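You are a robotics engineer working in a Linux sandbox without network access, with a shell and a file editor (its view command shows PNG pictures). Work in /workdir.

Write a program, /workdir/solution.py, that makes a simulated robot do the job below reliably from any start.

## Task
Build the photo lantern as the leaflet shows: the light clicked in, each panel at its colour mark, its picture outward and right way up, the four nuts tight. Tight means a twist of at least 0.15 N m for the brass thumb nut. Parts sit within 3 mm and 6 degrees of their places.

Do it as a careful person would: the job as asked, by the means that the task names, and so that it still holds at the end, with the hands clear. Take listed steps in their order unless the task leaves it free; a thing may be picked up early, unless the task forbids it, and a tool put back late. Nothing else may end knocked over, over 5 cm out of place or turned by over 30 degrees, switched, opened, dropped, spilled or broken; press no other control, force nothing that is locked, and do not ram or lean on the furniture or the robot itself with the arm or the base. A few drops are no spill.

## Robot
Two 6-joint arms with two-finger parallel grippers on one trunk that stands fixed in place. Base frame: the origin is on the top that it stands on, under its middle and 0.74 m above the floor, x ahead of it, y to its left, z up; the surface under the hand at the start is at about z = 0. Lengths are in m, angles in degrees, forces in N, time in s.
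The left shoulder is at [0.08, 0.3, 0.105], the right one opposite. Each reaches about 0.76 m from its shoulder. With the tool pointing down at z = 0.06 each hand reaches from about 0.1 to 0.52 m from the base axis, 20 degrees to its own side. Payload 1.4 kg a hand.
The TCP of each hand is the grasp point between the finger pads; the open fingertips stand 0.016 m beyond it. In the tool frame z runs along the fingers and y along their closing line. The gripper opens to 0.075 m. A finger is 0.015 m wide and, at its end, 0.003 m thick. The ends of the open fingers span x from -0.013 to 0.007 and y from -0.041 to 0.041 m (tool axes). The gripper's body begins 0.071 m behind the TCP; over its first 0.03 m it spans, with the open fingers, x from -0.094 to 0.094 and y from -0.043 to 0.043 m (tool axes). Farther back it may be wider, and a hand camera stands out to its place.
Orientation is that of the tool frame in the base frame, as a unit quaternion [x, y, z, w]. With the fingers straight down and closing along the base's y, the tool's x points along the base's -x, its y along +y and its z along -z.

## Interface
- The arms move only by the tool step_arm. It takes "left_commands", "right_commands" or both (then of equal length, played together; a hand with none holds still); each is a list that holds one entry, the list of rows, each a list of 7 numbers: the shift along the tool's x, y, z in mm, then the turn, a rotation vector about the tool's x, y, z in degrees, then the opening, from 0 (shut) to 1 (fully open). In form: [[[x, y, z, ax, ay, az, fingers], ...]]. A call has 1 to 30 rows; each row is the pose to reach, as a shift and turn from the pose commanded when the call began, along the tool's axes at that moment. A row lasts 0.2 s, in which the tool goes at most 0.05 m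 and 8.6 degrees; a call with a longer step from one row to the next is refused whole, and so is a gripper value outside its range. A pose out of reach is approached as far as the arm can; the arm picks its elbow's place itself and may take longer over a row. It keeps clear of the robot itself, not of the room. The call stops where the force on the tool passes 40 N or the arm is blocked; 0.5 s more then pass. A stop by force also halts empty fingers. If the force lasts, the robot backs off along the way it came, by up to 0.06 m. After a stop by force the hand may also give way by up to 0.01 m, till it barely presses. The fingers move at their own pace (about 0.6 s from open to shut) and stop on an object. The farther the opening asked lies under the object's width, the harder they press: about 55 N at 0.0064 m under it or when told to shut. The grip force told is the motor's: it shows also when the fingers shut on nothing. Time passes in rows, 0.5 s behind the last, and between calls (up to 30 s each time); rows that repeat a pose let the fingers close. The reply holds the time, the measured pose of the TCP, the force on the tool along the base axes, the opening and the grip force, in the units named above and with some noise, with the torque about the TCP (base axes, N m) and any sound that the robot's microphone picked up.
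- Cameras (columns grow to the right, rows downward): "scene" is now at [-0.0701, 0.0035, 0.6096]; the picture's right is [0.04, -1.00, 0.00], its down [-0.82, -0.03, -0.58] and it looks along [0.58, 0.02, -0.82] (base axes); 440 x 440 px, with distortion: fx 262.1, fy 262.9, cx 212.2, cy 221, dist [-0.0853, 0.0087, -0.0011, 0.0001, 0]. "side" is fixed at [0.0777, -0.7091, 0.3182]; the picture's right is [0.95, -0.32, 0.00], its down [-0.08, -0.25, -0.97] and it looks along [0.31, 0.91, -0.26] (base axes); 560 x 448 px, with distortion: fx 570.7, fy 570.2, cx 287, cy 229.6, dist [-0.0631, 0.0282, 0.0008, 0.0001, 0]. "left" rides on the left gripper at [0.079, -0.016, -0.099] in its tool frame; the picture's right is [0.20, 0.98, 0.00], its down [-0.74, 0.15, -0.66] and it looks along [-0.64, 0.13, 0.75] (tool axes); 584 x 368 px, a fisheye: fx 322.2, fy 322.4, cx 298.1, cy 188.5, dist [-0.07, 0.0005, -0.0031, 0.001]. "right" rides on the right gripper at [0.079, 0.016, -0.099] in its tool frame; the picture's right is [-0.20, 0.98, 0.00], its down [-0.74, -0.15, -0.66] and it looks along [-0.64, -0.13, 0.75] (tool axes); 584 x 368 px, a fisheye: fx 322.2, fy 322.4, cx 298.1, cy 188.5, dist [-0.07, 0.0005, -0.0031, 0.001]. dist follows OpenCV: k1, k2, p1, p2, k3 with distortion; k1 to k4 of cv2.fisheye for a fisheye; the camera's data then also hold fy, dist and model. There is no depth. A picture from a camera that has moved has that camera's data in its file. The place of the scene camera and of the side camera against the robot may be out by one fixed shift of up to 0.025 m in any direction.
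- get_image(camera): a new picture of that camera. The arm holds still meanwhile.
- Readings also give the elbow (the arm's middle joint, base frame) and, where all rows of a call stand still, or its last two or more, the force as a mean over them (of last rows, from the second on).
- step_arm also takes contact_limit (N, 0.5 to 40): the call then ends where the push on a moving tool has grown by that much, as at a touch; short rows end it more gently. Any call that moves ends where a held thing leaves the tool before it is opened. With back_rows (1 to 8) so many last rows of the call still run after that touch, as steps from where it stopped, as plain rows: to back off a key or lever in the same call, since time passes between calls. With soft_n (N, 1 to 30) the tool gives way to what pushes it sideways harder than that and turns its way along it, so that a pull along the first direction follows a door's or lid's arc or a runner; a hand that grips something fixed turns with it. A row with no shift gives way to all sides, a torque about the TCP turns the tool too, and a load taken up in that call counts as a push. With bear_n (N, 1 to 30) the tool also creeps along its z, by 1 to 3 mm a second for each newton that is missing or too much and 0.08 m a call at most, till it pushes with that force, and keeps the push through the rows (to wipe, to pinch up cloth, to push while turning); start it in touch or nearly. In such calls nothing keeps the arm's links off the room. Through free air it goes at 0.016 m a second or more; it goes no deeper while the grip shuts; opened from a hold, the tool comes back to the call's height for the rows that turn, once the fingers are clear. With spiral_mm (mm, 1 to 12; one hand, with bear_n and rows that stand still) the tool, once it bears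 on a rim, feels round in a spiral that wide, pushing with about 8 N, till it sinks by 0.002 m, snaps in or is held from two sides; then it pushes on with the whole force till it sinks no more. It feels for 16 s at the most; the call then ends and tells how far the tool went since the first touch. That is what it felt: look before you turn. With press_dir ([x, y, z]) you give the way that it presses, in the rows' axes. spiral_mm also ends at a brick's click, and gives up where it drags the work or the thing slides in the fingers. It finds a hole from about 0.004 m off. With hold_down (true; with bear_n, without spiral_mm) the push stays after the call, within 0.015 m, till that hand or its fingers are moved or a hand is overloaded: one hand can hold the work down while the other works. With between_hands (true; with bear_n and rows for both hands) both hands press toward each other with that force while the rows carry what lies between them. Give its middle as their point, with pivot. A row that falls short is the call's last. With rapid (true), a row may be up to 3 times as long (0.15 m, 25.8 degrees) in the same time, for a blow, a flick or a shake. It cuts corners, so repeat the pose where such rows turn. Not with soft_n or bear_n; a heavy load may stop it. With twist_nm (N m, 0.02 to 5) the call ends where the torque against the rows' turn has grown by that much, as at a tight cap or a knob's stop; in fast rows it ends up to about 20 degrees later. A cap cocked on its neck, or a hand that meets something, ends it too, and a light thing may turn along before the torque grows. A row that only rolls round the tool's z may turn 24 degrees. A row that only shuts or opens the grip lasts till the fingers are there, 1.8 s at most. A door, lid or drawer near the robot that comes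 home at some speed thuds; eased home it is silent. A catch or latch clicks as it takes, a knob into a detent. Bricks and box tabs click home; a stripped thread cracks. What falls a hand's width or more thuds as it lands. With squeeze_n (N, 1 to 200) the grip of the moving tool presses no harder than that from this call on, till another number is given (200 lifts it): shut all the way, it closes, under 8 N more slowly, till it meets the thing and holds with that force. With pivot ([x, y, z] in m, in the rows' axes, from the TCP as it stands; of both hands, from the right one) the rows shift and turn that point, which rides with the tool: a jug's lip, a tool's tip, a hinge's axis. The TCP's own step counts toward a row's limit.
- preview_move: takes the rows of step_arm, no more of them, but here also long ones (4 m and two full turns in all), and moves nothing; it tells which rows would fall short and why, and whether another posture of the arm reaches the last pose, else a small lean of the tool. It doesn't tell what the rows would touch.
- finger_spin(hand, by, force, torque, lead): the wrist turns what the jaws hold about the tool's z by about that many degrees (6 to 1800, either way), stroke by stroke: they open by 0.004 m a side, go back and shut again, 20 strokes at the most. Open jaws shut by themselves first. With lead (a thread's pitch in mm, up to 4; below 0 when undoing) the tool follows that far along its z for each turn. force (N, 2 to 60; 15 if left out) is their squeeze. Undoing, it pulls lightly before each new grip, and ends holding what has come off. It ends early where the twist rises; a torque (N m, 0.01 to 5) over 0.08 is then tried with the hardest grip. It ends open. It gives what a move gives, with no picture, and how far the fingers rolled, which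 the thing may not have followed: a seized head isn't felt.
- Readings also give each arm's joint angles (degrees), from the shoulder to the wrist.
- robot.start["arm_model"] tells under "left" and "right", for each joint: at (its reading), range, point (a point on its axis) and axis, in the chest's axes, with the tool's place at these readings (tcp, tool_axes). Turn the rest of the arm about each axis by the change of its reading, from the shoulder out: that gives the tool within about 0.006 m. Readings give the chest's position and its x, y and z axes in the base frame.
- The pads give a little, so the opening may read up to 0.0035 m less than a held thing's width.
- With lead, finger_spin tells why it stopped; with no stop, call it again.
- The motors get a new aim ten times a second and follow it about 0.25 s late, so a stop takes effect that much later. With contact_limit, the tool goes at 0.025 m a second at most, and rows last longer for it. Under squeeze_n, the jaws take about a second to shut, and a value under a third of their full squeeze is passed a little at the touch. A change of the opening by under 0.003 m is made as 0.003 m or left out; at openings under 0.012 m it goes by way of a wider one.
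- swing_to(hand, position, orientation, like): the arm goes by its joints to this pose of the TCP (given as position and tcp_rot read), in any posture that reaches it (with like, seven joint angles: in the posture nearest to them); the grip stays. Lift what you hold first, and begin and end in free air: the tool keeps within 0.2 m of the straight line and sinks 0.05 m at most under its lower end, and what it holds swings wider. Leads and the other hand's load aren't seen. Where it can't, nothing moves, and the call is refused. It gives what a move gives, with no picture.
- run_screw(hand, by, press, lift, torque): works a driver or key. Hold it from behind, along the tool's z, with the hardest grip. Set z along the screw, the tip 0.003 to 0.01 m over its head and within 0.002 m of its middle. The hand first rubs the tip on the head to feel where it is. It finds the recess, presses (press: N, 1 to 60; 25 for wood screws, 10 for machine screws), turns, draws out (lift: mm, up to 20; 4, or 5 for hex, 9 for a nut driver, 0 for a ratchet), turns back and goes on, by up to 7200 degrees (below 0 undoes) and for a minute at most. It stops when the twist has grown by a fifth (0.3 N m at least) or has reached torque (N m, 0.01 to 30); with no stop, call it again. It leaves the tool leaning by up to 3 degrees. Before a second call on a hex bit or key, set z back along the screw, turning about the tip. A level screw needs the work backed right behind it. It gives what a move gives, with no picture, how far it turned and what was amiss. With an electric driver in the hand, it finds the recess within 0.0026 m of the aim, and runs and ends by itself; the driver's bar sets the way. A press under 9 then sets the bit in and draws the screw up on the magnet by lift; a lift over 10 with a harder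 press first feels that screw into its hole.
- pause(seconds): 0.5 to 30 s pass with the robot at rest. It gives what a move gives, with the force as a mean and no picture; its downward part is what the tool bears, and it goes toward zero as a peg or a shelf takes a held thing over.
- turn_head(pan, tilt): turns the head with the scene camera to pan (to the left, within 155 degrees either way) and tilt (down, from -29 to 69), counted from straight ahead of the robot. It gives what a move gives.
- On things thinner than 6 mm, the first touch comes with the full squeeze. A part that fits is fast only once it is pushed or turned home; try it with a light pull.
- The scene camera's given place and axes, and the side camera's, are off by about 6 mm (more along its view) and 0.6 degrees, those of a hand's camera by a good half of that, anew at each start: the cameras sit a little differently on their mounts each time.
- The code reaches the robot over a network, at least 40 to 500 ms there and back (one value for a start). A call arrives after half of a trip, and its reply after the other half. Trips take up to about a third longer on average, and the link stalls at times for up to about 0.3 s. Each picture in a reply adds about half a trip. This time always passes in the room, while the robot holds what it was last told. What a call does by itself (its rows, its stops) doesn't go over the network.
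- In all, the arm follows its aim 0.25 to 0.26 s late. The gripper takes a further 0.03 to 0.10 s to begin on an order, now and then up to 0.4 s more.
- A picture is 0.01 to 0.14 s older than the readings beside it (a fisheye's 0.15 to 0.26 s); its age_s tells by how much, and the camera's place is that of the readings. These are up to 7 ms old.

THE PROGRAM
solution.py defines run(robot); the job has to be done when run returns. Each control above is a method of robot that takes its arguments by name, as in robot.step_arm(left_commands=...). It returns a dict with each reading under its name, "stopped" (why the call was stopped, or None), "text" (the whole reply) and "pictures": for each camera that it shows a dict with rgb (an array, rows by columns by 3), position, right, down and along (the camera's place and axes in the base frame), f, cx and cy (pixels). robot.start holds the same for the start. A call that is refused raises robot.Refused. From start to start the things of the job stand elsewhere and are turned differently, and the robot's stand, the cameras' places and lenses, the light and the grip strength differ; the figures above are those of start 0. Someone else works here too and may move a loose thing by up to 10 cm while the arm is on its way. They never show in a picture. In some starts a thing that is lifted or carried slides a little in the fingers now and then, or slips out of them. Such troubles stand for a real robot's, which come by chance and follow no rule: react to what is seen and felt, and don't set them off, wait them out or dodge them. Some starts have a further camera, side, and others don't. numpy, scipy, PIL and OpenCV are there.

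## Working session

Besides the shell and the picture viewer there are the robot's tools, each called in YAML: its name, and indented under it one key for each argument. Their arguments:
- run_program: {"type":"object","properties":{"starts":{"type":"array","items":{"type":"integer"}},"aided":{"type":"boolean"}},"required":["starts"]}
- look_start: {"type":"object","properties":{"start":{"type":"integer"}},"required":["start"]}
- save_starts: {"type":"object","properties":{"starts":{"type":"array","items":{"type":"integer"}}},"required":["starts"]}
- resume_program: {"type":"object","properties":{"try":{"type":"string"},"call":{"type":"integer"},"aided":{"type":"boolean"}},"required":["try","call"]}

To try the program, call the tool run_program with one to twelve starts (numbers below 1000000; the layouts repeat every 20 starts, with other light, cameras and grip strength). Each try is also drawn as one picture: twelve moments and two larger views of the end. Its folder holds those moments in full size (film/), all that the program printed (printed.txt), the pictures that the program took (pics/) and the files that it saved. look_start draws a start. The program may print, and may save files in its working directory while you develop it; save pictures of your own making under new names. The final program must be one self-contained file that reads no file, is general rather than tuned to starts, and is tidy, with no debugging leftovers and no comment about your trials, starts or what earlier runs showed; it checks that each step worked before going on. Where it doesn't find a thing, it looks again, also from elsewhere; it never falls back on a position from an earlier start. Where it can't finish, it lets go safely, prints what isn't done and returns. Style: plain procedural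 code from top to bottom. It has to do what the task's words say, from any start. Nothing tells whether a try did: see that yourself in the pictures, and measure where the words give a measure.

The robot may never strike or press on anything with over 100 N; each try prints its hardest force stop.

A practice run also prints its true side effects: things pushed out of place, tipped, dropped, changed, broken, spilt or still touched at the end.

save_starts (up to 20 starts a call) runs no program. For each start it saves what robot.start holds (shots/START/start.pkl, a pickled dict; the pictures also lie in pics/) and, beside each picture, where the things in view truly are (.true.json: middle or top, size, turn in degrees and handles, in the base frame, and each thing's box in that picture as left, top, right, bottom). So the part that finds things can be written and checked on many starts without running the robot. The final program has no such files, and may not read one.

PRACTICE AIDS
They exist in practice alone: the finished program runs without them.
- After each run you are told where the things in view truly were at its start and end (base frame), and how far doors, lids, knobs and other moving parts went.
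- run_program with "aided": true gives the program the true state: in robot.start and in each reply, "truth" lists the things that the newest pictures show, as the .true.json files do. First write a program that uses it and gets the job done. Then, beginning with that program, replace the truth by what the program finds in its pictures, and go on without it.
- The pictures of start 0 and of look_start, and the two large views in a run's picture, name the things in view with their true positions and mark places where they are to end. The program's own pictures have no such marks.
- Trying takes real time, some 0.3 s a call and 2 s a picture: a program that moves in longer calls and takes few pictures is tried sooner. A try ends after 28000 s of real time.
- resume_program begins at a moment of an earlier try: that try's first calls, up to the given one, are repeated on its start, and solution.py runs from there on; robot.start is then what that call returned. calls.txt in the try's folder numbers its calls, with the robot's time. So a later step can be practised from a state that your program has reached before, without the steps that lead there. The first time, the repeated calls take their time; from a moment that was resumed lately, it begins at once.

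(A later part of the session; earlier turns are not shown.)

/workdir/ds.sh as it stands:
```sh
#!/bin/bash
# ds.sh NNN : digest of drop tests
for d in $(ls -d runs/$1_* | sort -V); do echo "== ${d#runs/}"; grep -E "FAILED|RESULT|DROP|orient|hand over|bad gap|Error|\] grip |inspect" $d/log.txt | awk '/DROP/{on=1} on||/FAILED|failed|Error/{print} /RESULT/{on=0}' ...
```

run_program:
  starts: [140,141,142,143,144,145,146,147,148,149,152,153]
  aided: true

```text
start 140: the program ran to its end; ended at 962 s after 484 calls; force stops 0; side effects: none; picture: runs/028_start140/film.png
truly, at the start (base frame, m): lantern post middle [0.457, 0.18, 0.056], turned -90.0 degrees; red lantern panel middle [0.425, -0.23, 0.054], turned -90.0 degrees; lantern post middle [0.395, 0.18, 0.056], turned -90.0 degrees; yellow lantern panel middle [0.359, -0.122, 0.054], turned -90.0 degrees; lantern post middle [0.457, 0.25, 0.056], turned -90.0 degrees; green lantern panel middle [0.359, -0.23, 0.054], turned -90.0 degrees; lantern post middle [0.395, 0.25, 0.056], turned -90.0 degrees; blue lantern panel middle [0.425, -0.122, 0.054], turned -90.0 degrees; lantern roof middle [0.274, 0.211, 0.028], turned -46.0 degrees; lantern puck light middle [0.469, 0.067, 0.023], turned -5.0 degrees; brass thumb nut middle [0.205, -0.065, 0.011], turned 93.0 degrees; brass thumb nut middle [0.226, -0.124, 0.019], turned -26.0 degrees; brass thumb nut middle [0.286, -0.185, 0.019], turned 178.0 degrees; brass thumb nut middle [0.267, -0.254, 0.019], turned -90.0 degrees; lantern base middle [0.333, 0.03, 0.068], turned -90.0 degrees; lantern kit board middle [0.355, 0.03, 0.013], turned -90.0 degrees
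truly, at the end (base frame, m): lantern post middle [0.287, 0.075, 0.068], turned -90.0 degrees; red lantern panel middle [0.425, -0.23, 0.054], turned -90.0 degrees; lantern post middle [0.377, 0.076, 0.068], turned -90.0 degrees; yellow lantern panel middle [0.359, -0.122, 0.054], turned -90.0 degrees; lantern post middle [0.288, -0.014, 0.068], turned 0.0 degrees; green lantern panel middle [0.359, -0.23, 0.054], turned -90.0 degrees; lantern post middle [0.378, -0.015, 0.068], turned -90.0 degrees; blue lantern panel middle [0.425, -0.122, 0.054], turned -90.0 degrees; lantern roof middle [0.274, 0.211, 0.028], turned -46.0 degrees; lantern puck light middle [0.333, 0.031, 0.038], turned -75.0 degrees; brass thumb nut middle [0.205, -0.065, 0.011], turned 93.0 degrees; brass thumb nut middle [0.226, -0.124, 0.019], turned -26.0 degrees; brass thumb nut middle [0.286, -0.185, 0.019], turned 178.0 degrees; brass thumb nut middle [0.267, -0.254, 0.019], turned -90.0 degrees; lantern base middle [0.333, 0.031, 0.068], turned -90.0 degrees; orange club t-shirt middle [0.315, -0.584, 0.033], its own corners (two of the hem, then the upper outer ends) [[0.249, -0.587, 0.002], [0.306, -0.589, 0.001], [0.343, -0.683, 0.001], [0.258, -0.506, 0.006]], the middle of its top edge [0.397, -0.59, 0.002], 20% lying open
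The lantern is built.

start 141: the program ran to its end; ended at 912 s after 512 calls; force stops 0; side effects: none; picture: runs/028_start141/film.png
truly, at the start (base frame, m): lantern post middle [0.407, 0.18, 0.056], turned -90.0 degrees; red lantern panel middle [0.375, -0.23, 0.054], turned -90.0 degrees; lantern post middle [0.345, 0.18, 0.056], turned -90.0 degrees; yellow lantern panel middle [0.309, -0.122, 0.054], turned -90.0 degrees; lantern post middle [0.407, 0.25, 0.056], turned -90.0 degrees; green lantern panel middle [0.309, -0.23, 0.054], turned -90.0 degrees; lantern post middle [0.345, 0.25, 0.056], turned -90.0 degrees; blue lantern panel middle [0.375, -0.122, 0.054], turned -90.0 degrees; lantern roof middle [0.239, 0.308, 0.028], turned -66.0 degrees; lantern puck light middle [0.393, -0.022, 0.023], turned -101.0 degrees; brass thumb nut middle [0.232, -0.075, 0.019], turned 100.0 degrees; brass thumb nut middle [0.209, -0.173, 0.019], turned 111.0 degrees; brass thumb nut middle [0.129, -0.197, 0.009], turned 71.0 degrees; brass thumb nut middle [0.217, -0.254, 0.019], turned -90.0 degrees; lantern base middle [0.283, 0.03, 0.068], turned -90.0 degrees; lantern kit board middle [0.305, 0.03, 0.013], turned -90.0 degrees
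truly, at the end (base frame, m): lantern post middle [0.238, 0.076, 0.068], turned -179.0 degrees; red lantern panel middle [0.375, -0.23, 0.054], turned -90.0 degrees; lantern post middle [0.328, 0.075, 0.068], turned 0.0 degrees; yellow lantern panel middle [0.309, -0.122, 0.054], turned -90.0 degrees; lantern post middle [0.238, -0.014, 0.068], turned -89.0 degrees; green lantern panel middle [0.309, -0.23, 0.054], turned -90.0 degrees; lantern post middle [0.325, 0.166, 0.02], turned -136.0 degrees; blue lantern panel middle [0.375, -0.122, 0.054], turned -90.0 degrees; lantern roof middle [0.239, 0.308, 0.028], turned -66.0 degrees; lantern puck light middle [0.283, 0.03, 0.038], turned -77.0 degrees; brass thumb nut middle [0.232, -0.075, 0.019], turned 100.0 degrees; brass thumb nut middle [0.209, -0.173, 0.019], turned 111.0 degrees; brass thumb nut middle [0.129, -0.197, 0.009], turned 71.0 degrees; brass thumb nut middle [0.217, -0.254, 0.019], turned -90.0 degrees; lantern base middle [0.283, 0.03, 0.068], turned -90.0 degrees; orange club t-shirt middle [0.265, -0.584, 0.033], its own corners (two of the hem, then the upper outer ends) [[0.199, -0.587, 0.002], [0.256, -0.589, 0.001], [0.293, -0.683, 0.001], [0.208, -0.506, 0.006]], the middle of its top edge [0.347, -0.59, 0.002], 20% lying open
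The lantern is built.

start 142: the program ran to its end; ended at 837 s after 498 calls; force stops 0; side effects: lp post1 was dropped, not set down; lp post2 was dropped, not set down; lp post0 was dropped, not set down; picture: runs/028_start142/film.png
truly, at the start (base frame, m): lantern post middle [0.457, 0.23, 0.056], turned -90.0 degrees; red lantern panel middle [0.425, -0.18, 0.054], turned -90.0 degrees; lantern post middle [0.395, 0.23, 0.056], turned -90.0 degrees; yellow lantern panel middle [0.359, -0.072, 0.054], turned -90.0 degrees; lantern post middle [0.457, 0.3, 0.056], turned -90.0 degrees; green lantern panel middle [0.359, -0.18, 0.054], turned -90.0 degrees; lantern post middle [0.395, 0.3, 0.056], turned -90.0 degrees; blue lantern panel middle [0.425, -0.072, 0.054], turned -90.0 degrees; lantern roof middle [0.251, 0.352, 0.028], turned 65.0 degrees; lantern puck light middle [0.436, 0.077, 0.023], turned -170.0 degrees; brass thumb nut middle [0.272, -0.008, 0.019], turned -105.0 degrees; brass thumb nut middle [0.228, -0.11, 0.019], turned 38.0 degrees; brass thumb nut middle [0.178, -0.151, 0.009], turned -3.0 degrees; brass thumb nut middle [0.267, -0.204, 0.019], turned -90.0 degrees; lantern base middle [0.333, 0.08, 0.068], turned -90.0 degrees; lantern kit board middle [0.355, 0.08, 0.013], turned -90.0 degrees
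truly, at the end (base frame, m): lantern post middle [0.287, 0.125, 0.068], turned -90.0 degrees; red lantern panel middle [0.425, -0.18, 0.054], turned -90.0 degrees; lantern post middle [0.378, 0.125, 0.068], turned -90.0 degrees; yellow lantern panel middle [0.359, -0.072, 0.054], turned -90.0 degrees; lantern post middle [0.288, 0.035, 0.068], turned 180.0 degrees; green lantern panel middle [0.359, -0.18, 0.054], turned -90.0 degrees; lantern post middle [0.378, 0.035, 0.068], turned 180.0 degrees; blue lantern panel middle [0.425, -0.072, 0.054], turned -90.0 degrees; lantern roof middle [0.251, 0.352, 0.028], turned 65.0 degrees; lantern puck light middle [0.333, 0.08, 0.038], turned 161.0 degrees; brass thumb nut middle [0.272, -0.008, 0.019], turned -105.0 degrees; brass thumb nut middle [0.228, -0.11, 0.019], turned 38.0 degrees; brass thumb nut middle [0.178, -0.151, 0.009], turned -3.0 degrees; brass thumb nut middle [0.267, -0.204, 0.019], turned -90.0 degrees; lantern base middle [0.333, 0.08, 0.068], turned -90.0 degrees; orange club t-shirt middle [0.315, -0.534, 0.033], its own corners (two of the hem, then the upper outer ends) [[0.249, -0.537, 0.002], [0.306, -0.539, 0.001], [0.343, -0.633, 0.001], [0.258, -0.456, 0.006]], the middle of its top edge [0.397, -0.54, 0.002], 20% lying open
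The lantern is built.

start 143: the program ran to its end; ended at 656 s after 356 calls; force stops 0; side effects: none; picture: runs/028_start143/film.png
truly, at the start (base frame, m): lantern post middle [0.407, 0.18, 0.056], turned -90.0 degrees; red lantern panel middle [0.375, -0.23, 0.054], turned -90.0 degrees; lantern post middle [0.345, 0.18, 0.056], turned -90.0 degrees; yellow lantern panel middle [0.309, -0.122, 0.054], turned -90.0 degrees; lantern post middle [0.407, 0.25, 0.056], turned -90.0 degrees; green lantern panel middle [0.309, -0.23, 0.054], turned -90.0 degrees; lantern post middle [0.345, 0.25, 0.056], turned -90.0 degrees; blue lantern panel middle [0.375, -0.122, 0.054], turned -90.0 degrees; lantern roof middle [0.207, 0.263, 0.028], turned -124.0 degrees; lantern puck light middle [0.41, 0.069, 0.023], turned -14.0 degrees; brass thumb nut middle [0.144, -0.063, 0.009], turned 151.0 degrees; brass thumb nut middle [0.236, -0.096, 0.019], turned -47.0 degrees; brass thumb nut middle [0.157, -0.208, 0.009], turned -19.0 degrees; brass thumb nut middle [0.217, -0.254, 0.019], turned -90.0 degrees; photo lantern leaflet middle [0.564, -0.048, 0.133], turned -91.0 degrees; lantern base middle [0.283, 0.03, 0.068], turned -90.0 degrees
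truly, at the end (base frame, m): lantern post middle [0.207, 0.129, 0.02], turned -115.0 degrees; red lantern panel middle [0.375, -0.23, 0.054], turned -90.0 degrees; lantern post middle [0.328, 0.075, 0.068], turned -91.0 degrees; yellow lantern panel middle [0.309, -0.122, 0.054], turned -90.0 degrees; lantern post middle [0.238, -0.016, 0.068], turned 90.0 degrees; green lantern panel middle [0.309, -0.23, 0.054], turned -90.0 degrees; lantern post middle [0.328, -0.015, 0.068], turned -90.0 degrees; blue lantern panel middle [0.375, -0.122, 0.054], turned -90.0 degrees; lantern roof middle [0.207, 0.263, 0.028], turned -124.0 degrees; lantern puck light middle [0.283, 0.03, 0.038], turned -80.0 degrees; brass thumb nut middle [0.144, -0.063, 0.009], turned 151.0 degrees; brass thumb nut middle [0.236, -0.096, 0.019], turned -47.0 degrees; brass thumb nut middle [0.157, -0.208, 0.009], turned -19.0 degrees; brass thumb nut middle [0.217, -0.254, 0.019], turned -90.0 degrees; orange club t-shirt middle [0.265, -0.584, 0.033], its own corners (two of the hem, then the upper outer ends) [[0.199, -0.587, 0.002], [0.256, -0.589, 0.001], [0.293, -0.683, 0.001], [0.208, -0.506, 0.006]], the middle of its top edge [0.347, -0.59, 0.002], 20% lying open; lantern base middle [0.283, 0.03, 0.068], turned -90.0 degrees
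The lantern is built.

start 144: the program ran to its end; ended at 1034 s after 489 calls; force stops 0; side effects: none; picture: runs/028_start144/film.png
truly, at the start (base frame, m): lantern post middle [0.457, 0.13, 0.056], turned -90.0 degrees; red lantern panel middle [0.425, -0.28, 0.054], turned -90.0 degrees; lantern post middle [0.395, 0.13, 0.056], turned -90.0 degrees; yellow lantern panel middle [0.359, -0.172, 0.054], turned -90.0 degrees; lantern post middle [0.457, 0.2, 0.056], turned -90.0 degrees; green lantern panel middle [0.359, -0.28, 0.054], turned -90.0 degrees; lantern post middle [0.395, 0.2, 0.056], turned -90.0 degrees; blue lantern panel middle [0.425, -0.172, 0.054], turned -90.0 degrees; lantern roof middle [0.293, 0.128, 0.028], turned -95.0 degrees; lantern puck light middle [0.452, -0.092, 0.023], turned -6.0 degrees; brass thumb nut middle [0.223, -0.118, 0.019], turned -180.0 degrees; brass thumb nut middle [0.267, -0.196, 0.019], turned -90.0 degrees; brass thumb nut middle [0.191, -0.218, 0.009], turned 80.0 degrees; brass thumb nut middle [0.278, -0.287, 0.019], turned -70.0 degrees; lantern kit board middle [0.355, -0.02, 0.013], turned -90.0 degrees; lantern base middle [0.333, -0.02, 0.068], turned -90.0 degrees
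truly, at the end (base frame, m): lantern post middle [0.288, 0.025, 0.068], turned 90.0 degrees; red lantern panel middle [0.425, -0.28, 0.054], turned -90.0 degrees; lantern post middle [0.427, -0.018, 0.02], turned -157.0 degrees; yellow lantern panel middle [0.359, -0.172, 0.054], turned -90.0 degrees; lantern post middle [0.288, -0.065, 0.068], turned 91.0 degrees; green lantern panel middle [0.359, -0.28, 0.054], turned -90.0 degrees; lantern post middle [0.378, -0.065, 0.068], turned 180.0 degrees; blue lantern panel middle [0.425, -0.172, 0.054], turned -90.0 degrees; lantern roof middle [0.293, 0.128, 0.028], turned -95.0 degrees; lantern puck light middle [0.333, -0.02, 0.038], turned 19.0 degrees; brass thumb nut middle [0.223, -0.118, 0.019], turned -180.0 degrees; brass thumb nut middle [0.267, -0.196, 0.019], turned -90.0 degrees; brass thumb nut middle [0.191, -0.218, 0.009], turned 80.0 degrees; brass thumb nut middle [0.278, -0.287, 0.019], turned -70.0 degrees; lantern base middle [0.333, -0.02, 0.068], turned -90.0 degrees; lantern kit board middle [0.355, -0.02, 0.013], turned -90.0 degrees
The lantern is built.

start 145: the program ran to its end; ended at 853 s after 476 calls; force stops 0; side effects: lp post2 was dropped, not set down; lp post1 was dropped, not set down; lp post3 was dropped, not set down; picture: runs/028_start145/film.png
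truly, at the start (base frame, m): lantern post middle [0.407, 0.18, 0.056], turned -90.0 degrees; red lantern panel middle [0.375, -0.23, 0.054], turned -90.0 degrees; lantern post middle [0.345, 0.18, 0.056], turned -90.0 degrees; yellow lantern panel middle [0.309, -0.122, 0.054], turned -90.0 degrees; lantern post middle [0.407, 0.25, 0.056], turned -90.0 degrees; green lantern panel middle [0.309, -0.23, 0.054], turned -90.0 degrees; lantern post middle [0.345, 0.25, 0.056], turned -90.0 degrees; blue lantern panel middle [0.375, -0.122, 0.054], turned -90.0 degrees; lantern roof middle [0.196, 0.325, 0.028], turned 110.0 degrees; lantern puck light middle [0.421, -0.014, 0.023], turned 124.0 degrees; brass thumb nut middle [0.217, -0.092, 0.019], turned -90.0 degrees; brass thumb nut middle [0.138, -0.119, 0.009], turned 81.0 degrees; brass thumb nut middle [0.155, -0.178, 0.011], turned -99.0 degrees; brass thumb nut middle [0.232, -0.251, 0.019], turned 46.0 degrees; lantern base middle [0.283, 0.03, 0.068], turned -90.0 degrees; lantern kit board middle [0.305, 0.03, 0.013], turned -90.0 degrees
truly, at the end (base frame, m): lantern post middle [0.238, 0.076, 0.068], turned 180.0 degrees; red lantern panel middle [0.375, -0.23, 0.054], turned -90.0 degrees; lantern post middle [0.327, 0.03, 0.036], turned 0.0 degrees; yellow lantern panel middle [0.309, -0.122, 0.054], turned -90.0 degrees; lantern post middle [0.237, -0.014, 0.068], turned -180.0 degrees; green lantern panel middle [0.309, -0.23, 0.054], turned -90.0 degrees; lantern post middle [0.328, -0.016, 0.068], turned 179.0 degrees; blue lantern panel middle [0.375, -0.122, 0.054], turned -90.0 degrees; lantern roof middle [0.196, 0.325, 0.028], turned 110.0 degrees; lantern puck light middle [0.283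, 0.03, 0.038], turned 155.0 degrees; brass thumb nut middle [0.217, -0.092, 0.019], turned -90.0 degrees; brass thumb nut middle [0.138, -0.119, 0.009], turned 81.0 degrees; brass thumb nut middle [0.155, -0.178, 0.011], turned -99.0 degrees; brass thumb nut middle [0.232, -0.251, 0.019], turned 46.0 degrees; lantern base middle [0.283, 0.03, 0.068], turned -90.0 degrees; orange club t-shirt middle [0.265, -0.584, 0.033], its own corners (two of the hem, then the upper outer ends) [[0.199, -0.587, 0.002], [0.256, -0.589, 0.001], [0.293, -0.683, 0.001], [0.208, -0.506, 0.006]], the middle of its top edge [0.347, -0.59, 0.002], 20% lying open
The lantern is built.

start 146: the program ran to its end; ended at 890 s after 531 calls; force stops 0; side effects: lp post0 was dropped, not set down; lp post2 was dropped, not set down; lp post3 was dropped, not set down; lp post1 was dropped, not set down; picture: runs/028_start146/film.png
truly, at the start (base frame, m): lantern post middle [0.457, 0.13, 0.056], turned -90.0 degrees; red lantern panel middle [0.425, -0.28, 0.054], turned -90.0 degrees; lantern post middle [0.395, 0.13, 0.056], turned -90.0 degrees; yellow lantern panel middle [0.359, -0.172, 0.054], turned -90.0 degrees; lantern post middle [0.457, 0.2, 0.056], turned -90.0 degrees; green lantern panel middle [0.359, -0.28, 0.054], turned -90.0 degrees; lantern post middle [0.395, 0.2, 0.056], turned -90.0 degrees; blue lantern panel middle [0.425, -0.172, 0.054], turned -90.0 degrees; lantern roof middle [0.265, 0.25, 0.028], turned 100.0 degrees; lantern puck light middle [0.461, -0.085, 0.023], turned 128.0 degrees; brass thumb nut middle [0.172, -0.154, 0.009], turned 88.0 degrees; brass thumb nut middle [0.267, -0.196, 0.019], turned -90.0 degrees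; brass thumb nut middle [0.267, -0.25, 0.019], turned -90.0 degrees; brass thumb nut middle [0.247, -0.357, 0.011], turned -8.0 degrees; lantern kit board middle [0.355, -0.02, 0.013], turned -90.0 degrees; lantern base middle [0.333, -0.02, 0.068], turned -90.0 degrees
truly, at the end (base frame, m): lantern post middle [0.288, 0.025, 0.068], turned 89.0 degrees; red lantern panel middle [0.425, -0.28, 0.054], turned -90.0 degrees; lantern post middle [0.378, 0.025, 0.068], turned 90.0 degrees; yellow lantern panel middle [0.361, -0.172, 0.054], turned -90.0 degrees; lantern post middle [0.288, -0.065, 0.068], turned -180.0 degrees; green lantern panel middle [0.359, -0.28, 0.054], turned -90.0 degrees; lantern post middle [0.341, -0.119, 0.02], turned -98.0 degrees; blue lantern panel middle [0.425, -0.172, 0.054], turned -90.0 degrees; lantern roof middle [0.265, 0.25, 0.028], turned 100.0 degrees; lantern puck light middle [0.333, -0.02, 0.038], turned 167.0 degrees; brass thumb nut middle [0.172, -0.154, 0.009], turned 88.0 degrees; brass thumb nut middle [0.267, -0.196, 0.019], turned -90.0 degrees; brass thumb nut middle [0.267, -0.25, 0.019], turned -90.0 degrees; brass thumb nut middle [0.247, -0.357, 0.011], turned -8.0 degrees; lantern base middle [0.333, -0.02, 0.068], turned -90.0 degrees; lantern kit board middle [0.355, -0.02, 0.013], turned -90.0 degrees
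The lantern is built.

start 147: the program ran to its end; ended at 956 s after 544 calls; force stops 0; side effects: lp post3 was dropped, not set down; lp post1 was dropped, not set down; lp post2 was dropped, not set down; lp post0 was dropped, not set down; picture: runs/028_start147/film.png
truly, at the start (base frame, m): lantern post middle [0.457, 0.18, 0.056], turned -90.0 degrees; red lantern panel middle [0.425, -0.23, 0.054], turned -90.0 degrees; lantern post middle [0.395, 0.18, 0.056], turned -90.0 degrees; yellow lantern panel middle [0.359, -0.122, 0.054], turned -90.0 degrees; lantern post middle [0.457, 0.25, 0.056], turned -90.0 degrees; green lantern panel middle [0.359, -0.23, 0.054], turned -90.0 degrees; lantern post middle [0.395, 0.25, 0.056], turned -90.0 degrees; blue lantern panel middle [0.425, -0.122, 0.054], turned -90.0 degrees; lantern roof middle [0.288, 0.296, 0.028], turned -131.0 degrees; lantern puck light middle [0.452, -0.028, 0.023], turned 108.0 degrees; brass thumb nut middle [0.199, -0.07, 0.011], turned -83.0 degrees; brass thumb nut middle [0.241, -0.167, 0.019], turned 37.0 degrees; brass thumb nut middle [0.227, -0.212, 0.019], turned -168.0 degrees; brass thumb nut middle [0.284, -0.269, 0.019], turned -48.0 degrees; photo lantern leaflet middle [0.612, 0.103, 0.133], turned -88.0 degrees; lantern base middle [0.333, 0.03, 0.068], turned -90.0 degrees
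truly, at the end (base frame, m): lantern post middle [0.288, 0.075, 0.068], turned 180.0 degrees; red lantern panel middle [0.428, -0.23, 0.054], turned -90.0 degrees; lantern post middle [0.378, 0.075, 0.068], turned -90.0 degrees; yellow lantern panel middle [0.362, -0.122, 0.054], turned -90.0 degrees; lantern post middle [0.288, -0.015, 0.068], turned -90.0 degrees; green lantern panel middle [0.362, -0.23, 0.054], turned -90.0 degrees; lantern post middle [0.378, -0.015, 0.068], turned 1.0 degrees; blue lantern panel middle [0.428, -0.122, 0.054], turned -90.0 degrees; lantern roof middle [0.288, 0.296, 0.028], turned -132.0 degrees; lantern puck light middle [0.333, 0.03, 0.038], turned 128.0 degrees; brass thumb nut middle [0.199, -0.07, 0.011], turned -83.0 degrees; brass thumb nut middle [0.241, -0.167, 0.019], turned 37.0 degrees; brass thumb nut middle [0.227, -0.212, 0.019], turned -168.0 degrees; brass thumb nut middle [0.284, -0.269, 0.019], turned -49.0 degrees; lantern base middle [0.333, 0.03, 0.068], turned -90.0 degrees; orange club t-shirt middle [0.315, -0.584, 0.033], its own corners (two of the hem, then the upper outer ends) [[0.249, -0.587, 0.002], [0.306, -0.589, 0.001], [0.343, -0.683, 0.001], [0.258, -0.506, 0.006]], the middle of its top edge [0.397, -0.59, 0.002], 20% lying open
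The lantern is built.

start 148: the program ran to its end; ended at 1313 s after 601 calls; force stops 0; side effects: none; picture: runs/028_start148/film.png
truly, at the start (base frame, m): lantern post middle [0.457, 0.23, 0.056], turned -90.0 degrees; red lantern panel middle [0.425, -0.18, 0.054], turned -90.0 degrees; lantern post middle [0.395, 0.23, 0.056], turned -90.0 degrees; yellow lantern panel middle [0.359, -0.072, 0.054], turned -90.0 degrees; lantern post middle [0.457, 0.3, 0.056], turned -90.0 degrees; green lantern panel middle [0.359, -0.18, 0.054], turned -90.0 degrees; lantern post middle [0.395, 0.3, 0.056], turned -90.0 degrees; blue lantern panel middle [0.425, -0.072, 0.054], turned -90.0 degrees; lantern roof middle [0.245, 0.322, 0.028], turned -153.0 degrees; lantern puck light middle [0.467, 0.037, 0.023], turned 25.0 degrees; brass thumb nut middle [0.204, -0.02, 0.011], turned -98.0 degrees; brass thumb nut middle [0.174, -0.085, 0.009], turned 48.0 degrees; brass thumb nut middle [0.204, -0.148, 0.011], turned -98.0 degrees; brass thumb nut middle [0.277, -0.192, 0.019], turned 149.0 degrees; lantern base middle [0.333, 0.08, 0.068], turned -90.0 degrees; lantern kit board middle [0.355, 0.08, 0.013], turned -90.0 degrees
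truly, at the end (base frame, m): lantern post middle [0.278, -0.069, 0.056], turned -180.0 degrees; red lantern panel middle [0.424, -0.18, 0.054], turned -90.0 degrees; lantern post middle [0.379, 0.125, 0.068], turned 0.0 degrees; yellow lantern panel middle [0.358, -0.072, 0.054], turned -90.0 degrees; lantern post middle [0.293, 0.108, 0.037], turned -33.0 degrees; green lantern panel middle [0.358, -0.18, 0.054], turned -90.0 degrees; lantern post middle [0.231, -0.081, 0.02], turned -162.0 degrees; blue lantern panel middle [0.424, -0.072, 0.054], turned -90.0 degrees; lantern roof middle [0.245, 0.322, 0.028], turned -153.0 degrees; lantern puck light middle [0.333, 0.08, 0.038], turned -3.0 degrees; brass thumb nut middle [0.204, -0.02, 0.011], turned -98.0 degrees; brass thumb nut middle [0.174, -0.085, 0.009], turned 48.0 degrees; brass thumb nut middle [0.204, -0.148, 0.011], turned -98.0 degrees; brass thumb nut middle [0.277, -0.192, 0.019], turned 149.0 degrees; lantern base middle [0.333, 0.08, 0.068], turned -90.0 degrees; orange club t-shirt middle [0.315, -0.534, 0.033], its own corners (two of the hem, then the upper outer ends) [[0.249, -0.537, 0.002], [0.306, -0.539, 0.001], [0.343, -0.633, 0.001], [0.258, -0.456, 0.006]], the middle of its top edge [0.397, -0.54, 0.002], 20% lying open
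The lantern is built.

start 149: the program ran to its end; ended at 1136 s after 600 calls; force stops 0; side effects: lp post2 was dropped, not set down; lp post3 was dropped, not set down; lp post1 was dropped, not set down; lp post0 was dropped, not set down; picture: runs/028_start149/film.png
truly, at the start (base frame, m): lantern post middle [0.457, 0.23, 0.056], turned -90.0 degrees; red lantern panel middle [0.425, -0.18, 0.054], turned -90.0 degrees; lantern post middle [0.395, 0.23, 0.056], turned -90.0 degrees; yellow lantern panel middle [0.359, -0.072, 0.054], turned -90.0 degrees; lantern post middle [0.457, 0.3, 0.056], turned -90.0 degrees; green lantern panel middle [0.359, -0.18, 0.054], turned -90.0 degrees; lantern post middle [0.395, 0.3, 0.056], turned -90.0 degrees; blue lantern panel middle [0.425, -0.072, 0.054], turned -90.0 degrees; lantern roof middle [0.26, 0.321, 0.028], turned 94.0 degrees; lantern puck light middle [0.468, 0.12, 0.023], turned -115.0 degrees; brass thumb nut middle [0.247, -0.049, 0.019], turned -25.0 degrees; brass thumb nut middle [0.267, -0.096, 0.019], turned -90.0 degrees; brass thumb nut middle [0.225, -0.141, 0.019], turned 82.0 degrees; brass thumb nut middle [0.178, -0.156, 0.009], turned 82.0 degrees; lantern base middle [0.333, 0.08, 0.068], turned -90.0 degrees; lantern kit board middle [0.355, 0.08, 0.013], turned -90.0 degrees
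truly, at the end (base frame, m): lantern post middle [0.275, 0.185, 0.02], turned 126.0 degrees; red lantern panel middle [0.427, -0.18, 0.054], turned -90.0 degrees; lantern post middle [0.378, 0.125, 0.068], turned 0.0 degrees; yellow lantern panel middle [0.361, -0.072, 0.054], turned -90.0 degrees; lantern post middle [0.288, 0.036, 0.068], turned 90.0 degrees; green lantern panel middle [0.361, -0.18, 0.054], turned -90.0 degrees; lantern post middle [0.378, 0.035, 0.068], turned 90.0 degrees; blue lantern panel middle [0.427, -0.072, 0.054], turned -90.0 degrees; lantern roof middle [0.26, 0.321, 0.028], turned 94.0 degrees; lantern puck light middle [0.333, 0.08, 0.038], turned 169.0 degrees; brass thumb nut middle [0.247, -0.049, 0.019], turned -25.0 degrees; brass thumb nut middle [0.267, -0.096, 0.019], turned -90.0 degrees; brass thumb nut middle [0.225, -0.141, 0.019], turned 82.0 degrees; brass thumb nut middle [0.178, -0.156, 0.009], turned 82.0 degrees; lantern base middle [0.333, 0.08, 0.068], turned -90.0 degrees; orange club t-shirt middle [0.315, -0.534, 0.033], its own corners (two of the hem, then the upper outer ends) [[0.249, -0.537, 0.002], [0.306, -0.539, 0.001], [0.343, -0.633, 0.001], [0.258, -0.456, 0.006]], the middle of its top edge [0.397, -0.54, 0.002], 20% lying open
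The lantern is built.

start 152: the program ran to its end; ended at 982 s after 529 calls; force stops 0; side effects: lp post3 was dropped, not set down; lp post0 was dropped, not set down; lp post2 was dropped, not set down; picture: runs/028_start152/film.png
truly, at the start (base frame, m): lantern post middle [0.457, 0.23, 0.056], turned -90.0 degrees; red lantern panel middle [0.425, -0.18, 0.054], turned -90.0 degrees; lantern post middle [0.395, 0.23, 0.056], turned -90.0 degrees; yellow lantern panel middle [0.359, -0.072, 0.054], turned -90.0 degrees; lantern post middle [0.457, 0.3, 0.056], turned -90.0 degrees; green lantern panel middle [0.359, -0.18, 0.054], turned -90.0 degrees; lantern post middle [0.395, 0.3, 0.056], turned -90.0 degrees; blue lantern panel middle [0.425, -0.072, 0.054], turned -90.0 degrees; lantern roof middle [0.216, 0.312, 0.028], turned 169.0 degrees; lantern puck light middle [0.44, 0.118, 0.023], turned 107.0 degrees; brass thumb nut middle [0.207, -0.073, 0.009], turned -62.0 degrees; brass thumb nut middle [0.267, -0.096, 0.019], turned -90.0 degrees; brass thumb nut middle [0.234, -0.145, 0.019], turned 126.0 degrees; brass thumb nut middle [0.281, -0.173, 0.019], turned -167.0 degrees; lantern base middle [0.333, 0.08, 0.068], turned -90.0 degrees; lantern kit board middle [0.355, 0.08, 0.013], turned -90.0 degrees
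truly, at the end (base frame, m): lantern post middle [0.287, 0.126, 0.068], turned -180.0 degrees; red lantern panel middle [0.425, -0.18, 0.054], turned -90.0 degrees; lantern post middle [0.378, 0.125, 0.068], turned 0.0 degrees; yellow lantern panel middle [0.359, -0.072, 0.054], turned -90.0 degrees; lantern post middle [0.288, 0.036, 0.068], turned 1.0 degrees; green lantern panel middle [0.359, -0.18, 0.054], turned -90.0 degrees; lantern post middle [0.378, 0.036, 0.068], turned -90.0 degrees; blue lantern panel middle [0.425, -0.072, 0.054], turned -90.0 degrees; lantern roof middle [0.215, 0.312, 0.028], turned 169.0 degrees; lantern puck light middle [0.333, 0.08, 0.038], turned 72.0 degrees; brass thumb nut middle [0.207, -0.073, 0.009], turned -62.0 degrees; brass thumb nut middle [0.267, -0.096, 0.019], turned -90.0 degrees; brass thumb nut middle [0.234, -0.145, 0.019], turned 126.0 degrees; brass thumb nut middle [0.281, -0.173, 0.019], turned -167.0 degrees; lantern base middle [0.333, 0.08, 0.068], turned -90.0 degrees; orange club t-shirt middle [0.315, -0.534, 0.033], its own corners (two of the hem, then the upper outer ends) [[0.249, -0.537, 0.002], [0.306, -0.539, 0.001], [0.343, -0.633, 0.001], [0.258, -0.456, 0.006]], the middle of its top edge [0.397, -0.54, 0.002], 20% lying open
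The lantern is built.

start 153: the program ran to its end; ended at 889 s after 498 calls; force stops 0; side effects: none; picture: runs/028_start153/film.png
truly, at the start (base frame, m): lantern post middle [0.407, 0.18, 0.056], turned -90.0 degrees; red lantern panel middle [0.375, -0.23, 0.054], turned -90.0 degrees; lantern post middle [0.345, 0.18, 0.056], turned -90.0 degrees; yellow lantern panel middle [0.309, -0.122, 0.054], turned -90.0 degrees; lantern post middle [0.407, 0.25, 0.056], turned -90.0 degrees; green lantern panel middle [0.309, -0.23, 0.054], turned -90.0 degrees; lantern post middle [0.345, 0.25, 0.056], turned -90.0 degrees; blue lantern panel middle [0.375, -0.122, 0.054], turned -90.0 degrees; lantern roof middle [0.21, 0.194, 0.028], turned -45.0 degrees; lantern puck light middle [0.406, 0.108, 0.023], turned 177.0 degrees; brass thumb nut middle [0.153, -0.101, 0.009], turned -103.0 degrees; brass thumb nut middle [0.217, -0.146, 0.019], turned -90.0 degrees; brass thumb nut middle [0.232, -0.196, 0.019], turned 81.0 degrees; brass thumb nut middle [0.217, -0.254, 0.019], turned -90.0 degrees; photo lantern leaflet middle [0.569, -0.077, 0.133], turned -88.0 degrees; lantern base middle [0.283, 0.03, 0.068], turned -90.0 degrees
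truly, at the end (base frame, m): lantern post middle [0.238, 0.075, 0.068], turned 0.0 degrees; red lantern panel middle [0.375, -0.23, 0.054], turned -90.0 degrees; lantern post middle [0.275, -0.098, 0.02], turned 21.0 degrees; yellow lantern panel middle [0.311, -0.122, 0.054], turned -90.0 degrees; lantern post middle [0.238, -0.015, 0.068], turned 180.0 degrees; green lantern panel middle [0.309, -0.23, 0.054], turned -90.0 degrees; lantern post middle [0.328, -0.015, 0.068], turned 179.0 degrees; blue lantern panel middle [0.375, -0.122, 0.054], turned -90.0 degrees; lantern roof middle [0.21, 0.194, 0.028], turned -45.0 degrees; lantern puck light middle [0.283, 0.03, 0.038], turned 118.0 degrees; brass thumb nut middle [0.153, -0.101, 0.009], turned -103.0 degrees; brass thumb nut middle [0.217, -0.146, 0.019], turned -90.0 degrees; brass thumb nut middle [0.232, -0.196, 0.019], turned 81.0 degrees; brass thumb nut middle [0.217, -0.254, 0.019], turned -90.0 degrees; lantern base middle [0.283, 0.03, 0.068], turned -90.0 degrees; orange club t-shirt middle [0.265, -0.584, 0.033], its own corners (two of the hem, then the upper outer ends) [[0.199, -0.587, 0.002], [0.256, -0.589, 0.001], [0.293, -0.683, 0.001], [0.208, -0.506, 0.006]], the middle of its top edge [0.347, -0.59, 0.002], 20% lying open
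The lantern is built.
```

```bash
cd /workdir && ./ds.sh 028 | cut -c1-420
```

```text
== 028_start140
116 DROP post|123 inspect 0 0.73 [0.74 0.7 0.64 0.54]|123 g1.0 left |160 RESULT ok
176 DROP post|199 inspect 0 0.88 [0.92 0.92 0.89 0.88]|199 g1.0 left |210 hand over left 1.0|267 RESULT ok
283 DROP post|308 inspect 0 0.83 [0.83 0.82 0.82 0.82]|308 g1.0 left |318 hand over left 1.0|367 RESULT ok
385 DROP post|409 inspect 4 0.79 [0.86 0.82 0.82 0.81]|409 g1.0 left |420 hand over left 1.0|478 RESULT ok

== 028_start141
109 DROP post|132 inspect 4 0.74 [0.8 0.76 0.76 0.76]|132 g0.84 left |135 F wasn't where it had been|138 inspect 0 0.0 [0. 0. 0. 0.]|144 inspect 0 0.62 [0.66 0.62 0.62 0. ]|167 inspect 5 0.82 [0.88 0.86 0.86 0.86]|167 g1.0 left |175 F wasn't gripped|178 inspect 0 0.76 [0.77 0.77 0.77 0.74]|178 F no way was found to hold |181 inspect 0 0.82 [0.83 0.82 0.79 0. ]|181 F no way was found to hold |184 inspect 0 0.71 [0.71 
202 DROP post|225 inspect 3 0.56 [0.66 0.66 0.65 0.62]|225 g1.0 left |234 hand over left 0.4|234 hand over left 1|256 hand over right 1.0|296 RESULT ok
312 DROP post|335 inspect 0 0.88 [0.92 0.92 0.91 0.91]|344 g1.0 right |356 hand over right 0.4|356 hand over right 1|375 hand over left 1.0|417 RESULT ok
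433 DROP post|456 inspect 0 0.69 [0.7 0.54 0.51 0. ]|456 g1.0 left |465 hand over left 1.0|506 RESULT ok

== 028_start142
104 DROP post|127 inspect 8 0.72 [0.86 0.85 0.83 0.81]|127 g1.0 left |136 hand over left 0.4|136 hand over left 1|152 hand over right 1.0|191 RESULT ok
207 DROP post|213 inspect 0 0.0 [0. 0. 0. 0.]|219 inspect 0 0.0 [0. 0. 0. 0.]|242 inspect 0 0.77 [0.77 0.74 0.71 0. ]|242 g0.66 left |253 hand over left 0.4|253 hand over left 1|269 hand over right 1.0|307 RESULT ok
323 DROP post|346 inspect 6 0.0 [0.73 0.68 0.65 0.53]|346 g1.0 left |355 hand over left 1.0|401 RESULT ok
417 DROP post|440 inspect 0 0.75 [0.75 0.7 0.69 0.63]|440 g1.0 left |450 hand over left 1.0|492 RESULT ok

== 028_start143
113 DROP post|119 inspect 0 0.77 [0.77 0.64 0.53 0. ]|119 g1.0 left |151 RESULT ok
171 DROP post|176 RESULT ok
190 DROP post|215 inspect 1 0.68 [0.78 0.77 0.76 0.76]|220 g1.0 right |229 hand over right 0.87|272 RESULT ok
288 DROP post|311 inspect 3 0.53 [0.75 0.73 0.59 0.56]|311 g1.0 left |320 hand over left 0.4|320 hand over left 1|324 F isn't seen in the |324 hand over left 0.4|324 hand over left 1|328 F isn't seen in the |328 hand over left 0.4|328 hand over left 1|332 F isn't seen in the |332 hand over left 0.4|332 hand over left 1|336 F isn't seen in the |336 hand over left 0.4|336 hand over left 1|340 F isn't seen in the |340 R

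== 028_start144
106 DROP post|112 inspect 0 0.0 [0. 0. 0. 0.]|118 inspect 0 0.0 [0. 0. 0. 0.]|141 inspect 0 0.91 [0.95 0.93 0.91 0.88]|141 g1.0 left |179 RESULT ok
195 DROP post|218 inspect 0 0.70 [0.72 0.71 0.71 0.71]|218 g1.0 left |228 F wasn't gripped|233 inspect 0 0.72 [0.72 0.71 0.69 0. ]|233 g1.0 left |243 F wasn't gripped|248 inspect 0 0.71 [0.72 0.67 0.66 0. ]|248 g1.0 left |259 F wasn't gripped|264 inspect 0 0.67 [0.69 0.68 0.68 0. ]|269 inspect 0 0.90 [0.92 0.91 0.9 0. ]|269 g0.82 left |280 F wasn't gripped|285 inspect 0 0.81 [0.82 0.78 0.73 0.53]|285 g0.87 right |295
315 DROP post|338 inspect 9 0.7 [0.8 0.79 0.79 0.72]|338 g1.0 left |347 hand over left 1.0|388 RESULT ok
404 DROP post|427 inspect 0 0.85 [0.85 0.78 0.71 0.66]|427 g1.0 left |436 hand over left 1.0|483 RESULT ok

== 028_start145
105 DROP post|128 inspect 0 0.76 [0.77 0.77 0.77 0.76]|128 g0.60 left |142 hand over left 1.0|187 RESULT ok
203 DROP post|225 inspect 5 0.80 [0.85 0.81 0.81 0.81]|225 g0.52 right |237 F wasn't gripped|242 inspect 0 0.80 [0.82 0.8 0.8 0. ]|242 F no way was found to hold |246 inspect 0 0.87 [0.87 0.86 0.86 0. ]|246 F no way was found to hold |249 inspect 0 0.77 [0.82 0.8 0.78 0. ]|249 F no way was found to hold |253 inspect 0 0.81 [0.82 0.81 0.81 0. ]|253 F no way was found to hold |253 RESULT failed
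274 DROP post|297 inspect 0 0.83 [0.85 0.83 0.83 0.81]|297 g1.0 left |306 hand over left 1.0|349 RESULT ok
366 DROP post|389 inspect 6 0.0 [0.69 0.69 0.69 0.69]|389 g1.0 left |398 hand over left 1.0|424 F wasn't gripped|424 hand over left 1.0|470 RESULT ok

== 028_start146
119 DROP post|143 inspect 0 0.82 [0.83 0.83 0.82 0.82]|143 g1.0 right |154 hand over right 1.0|164 F wasn't where it had been|164 hand over right 1.0|175 F wasn't where it had been|175 hand over right 1.0|186 F wasn't where it had been|186 hand over right 1.0|197 F wasn't where it had been|197 hand over right 1.0|214 F wasn't gripped|214 RESULT failed
239 DROP post|263 inspect 0 0.83 [0.87 0.86 0.85 0.85]|263 g1.0 left |274 hand over left 0.4|274 hand over left 1|290 hand over right 1.0|337 RESULT ok
353 DROP post|376 inspect 1 0.0 [0.63 0.63 0.61 0.61]|376 g1.0 left |385 hand over left 0.79|425 RESULT ok
445 DROP post|468 inspect 0 0.69 [0.71 0.71 0.7 0.7 ]|468 g1.0 left |481 hand over left 0.75|525 RESULT ok

== 028_start147
111 DROP post|135 inspect 2 0.69 [0.8 0.73 0.72 0.72]|135 g1.0 left |148 hand over left 1.0|192 RESULT ok
208 DROP post|214 inspect 0 0.0 [0. 0. 0. 0.]|219 inspect 0 0.0 [0. 0. 0. 0.]|240 inspect 0 0.81 [0.83 0.83 0.81 0.6 ]|240 F no way was found to hold |244 inspect 0 0.67 [0.67 0.63 0.57 0. ]|250 inspect 1 0.58 [0.63 0.58 0. 0. ]|272 inspect 9 0.0 [0.61 0.6 0.54 0.52]|272 g0.45 left |288 hand over left 0.4|288 hand over left 1|305 hand over right 1.0|349 RESULT ok
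369 DROP post|393 inspect 1 0.57 [0.77 0.74 0.72 0.6 ]|393 g1.0 left |402 hand over left 1.0|442 RESULT ok
458 DROP post|482 inspect 0 0.83 [0.84 0.77 0.76 0.65]|482 g1.0 left |491 hand over left 1.0|538 RESULT ok

== 028_start148
100 DROP post|124 inspect 0 0.0 [0. 0. 0. 0.]|143 inspect 0 0.92 [0.92 0.89 0.82 0.8 ]|143 g0.74 left |152 hand over left 1.0|156 F isn't seen in the |156 hand over left 1.0|160 F isn't seen in the |160 hand over left 1.0|164 F isn't seen in the |164 hand over left 1.0|168 F isn't seen in the |168 hand over left 1.0|172 F isn't seen in the |172 RESULT failed
195 DROP post|201 inspect 0 0.90 [0.9 0.73 0.59 0. ]|201 g1.0 left |237 RESULT ok
253 DROP post|277 inspect 0 0.76 [0.76 0.76 0.74 0.73]|277 g1.0 left |286 hand over left 1.0|291 F isn't seen in the |291 hand over left 1.0|305 F wasn't gripped|305 hand over left 1.0|311 F isn't seen in the |311 hand over left 1.0|315 F isn't seen in the |315 hand over left 1.0|319 F isn't seen in the |319 RESULT failed
348 DROP post|371 inspect 0 0.88 [0.88 0.84 0.79 0.77]|371 g1.0 left |380 hand over left 1.0|428 F stuck on its way down|455 F stuck on its way down|519 F stuck on its way down|544 F stuck on its way down|579 F stuck on its way down|579 RESULT failed

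== 028_start149
105 DROP post|128 inspect 0 0.74 [0.77 0.75 0.74 0.74]|128 g1.0 left |140 F wasn't gripped|143 inspect 0 0.68 [0.71 0.69 0.56 0. ]|143 g0.65 left |155 F wasn't gripped|158 inspect 0 0.69 [0.71 0.7 0.69 0. ]|158 g0.73 left |167 hand over left 1.0|171 F isn't seen in the |171 hand over left 0.4|171 hand over left 1|185 F wasn't gripped|185 hand over left 0.4|185 hand over left 1|204 hand over right 1.0|244 RESULT ok
260 DROP post|283 inspect 9 0.0 [0.62 0.54 0.53 0. ]|283 g0.74 left |293 hand over left 0.4|293 hand over left 1|296 F the left arm was stopped: the held thing left the tool|318 inspect 0 0.65 [0.66 0.66 0.66 0.66]|318 g0.67 right |337 hand over right 0.71|376 RESULT ok
392 DROP post|415 inspect 0 0.81 [0.84 0.83 0.81 0.81]|415 g1.0 left |424 hand over left 1.0|465 RESULT ok
481 DROP post|504 inspect 0 0.91 [0.91 0.76 0.75 0.74]|504 g1.0 left |514 hand over left 1.0|517 F the left arm was stopped: the held thing left the tool|539 inspect 8 0.0 [0.6 0.59 0. 0. ]|539 g1.0 left |542 F wasn't where it had been|545 inspect 0 0.71 [0.71 0. 0. 0. ]|545 g1.0 left |548 F wasn't where it had been|551 inspect 1 0.56 [0.85 0.77 0.57 0. ]|551 g1.0 left |559 F wasn't gripped|562 inspect 1 0.0 [0.53 0.

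== 028_start152
100 DROP post|125 inspect 0 0.0 [0. 0. 0. 0.]|133 inspect 0 0.0 [0. 0. 0. 0.]|152 inspect 0 0.83 [0.86 0.86 0.83 0.76]|152 g1.0 left |161 hand over left 1.0|202 RESULT ok
219 DROP post|242 inspect 0 0.84 [0.88 0.88 0.88 0.87]|242 g1.0 left |260 hand over left 0.4|260 hand over left 1|281 hand over right 1.0|322 RESULT ok
342 DROP post|365 inspect 0 0.80 [0.8 0.75 0.71 0.67]|365 g1.0 left |374 hand over left 1.0|425 RESULT ok
441 DROP post|463 inspect 7 0.77 [0.82 0.8 0.79 0.79]|463 g1.0 left |476 hand over left 0.97|523 RESULT ok

== 028_start153
113 DROP post|139 inspect 0 0.93 [0.95 0.95 0.94 0.94]|139 g1.0 right |150 hand over right 1.0|194 RESULT ok
214 DROP post|220 inspect 0 0.0 [0. 0. 0. 0.]|226 inspect 0 0.0 [0. 0. 0. 0.]|249 inspect 3 0.0 [0.78 0.73 0.73 0.71]|249 F no way was found to hold |252 inspect 0 0.72 [0.74 0.72 0.7 0. ]|252 F no way was found to hold |255 inspect 0 0.74 [0.74 0.73 0.71 0. ]|255 F no way was found to hold |258 inspect 0 0.73 [0.73 0.72 0.7 0.57]|258 F no way was found to hold |261 inspect 0 0.84 [0.84 0.81 0.69 0. ]|261 g0.60 left 
300 DROP post|323 inspect 3 0.0 [0.64 0.63 0.62 0. ]|323 g1.0 left |336 hand over left 1.0|386 RESULT ok
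406 DROP post|429 inspect 0 0.86 [0.88 0.87 0.8 0.8 ]|429 g1.0 left |438 hand over left 1.0|492 RESULT ok
```

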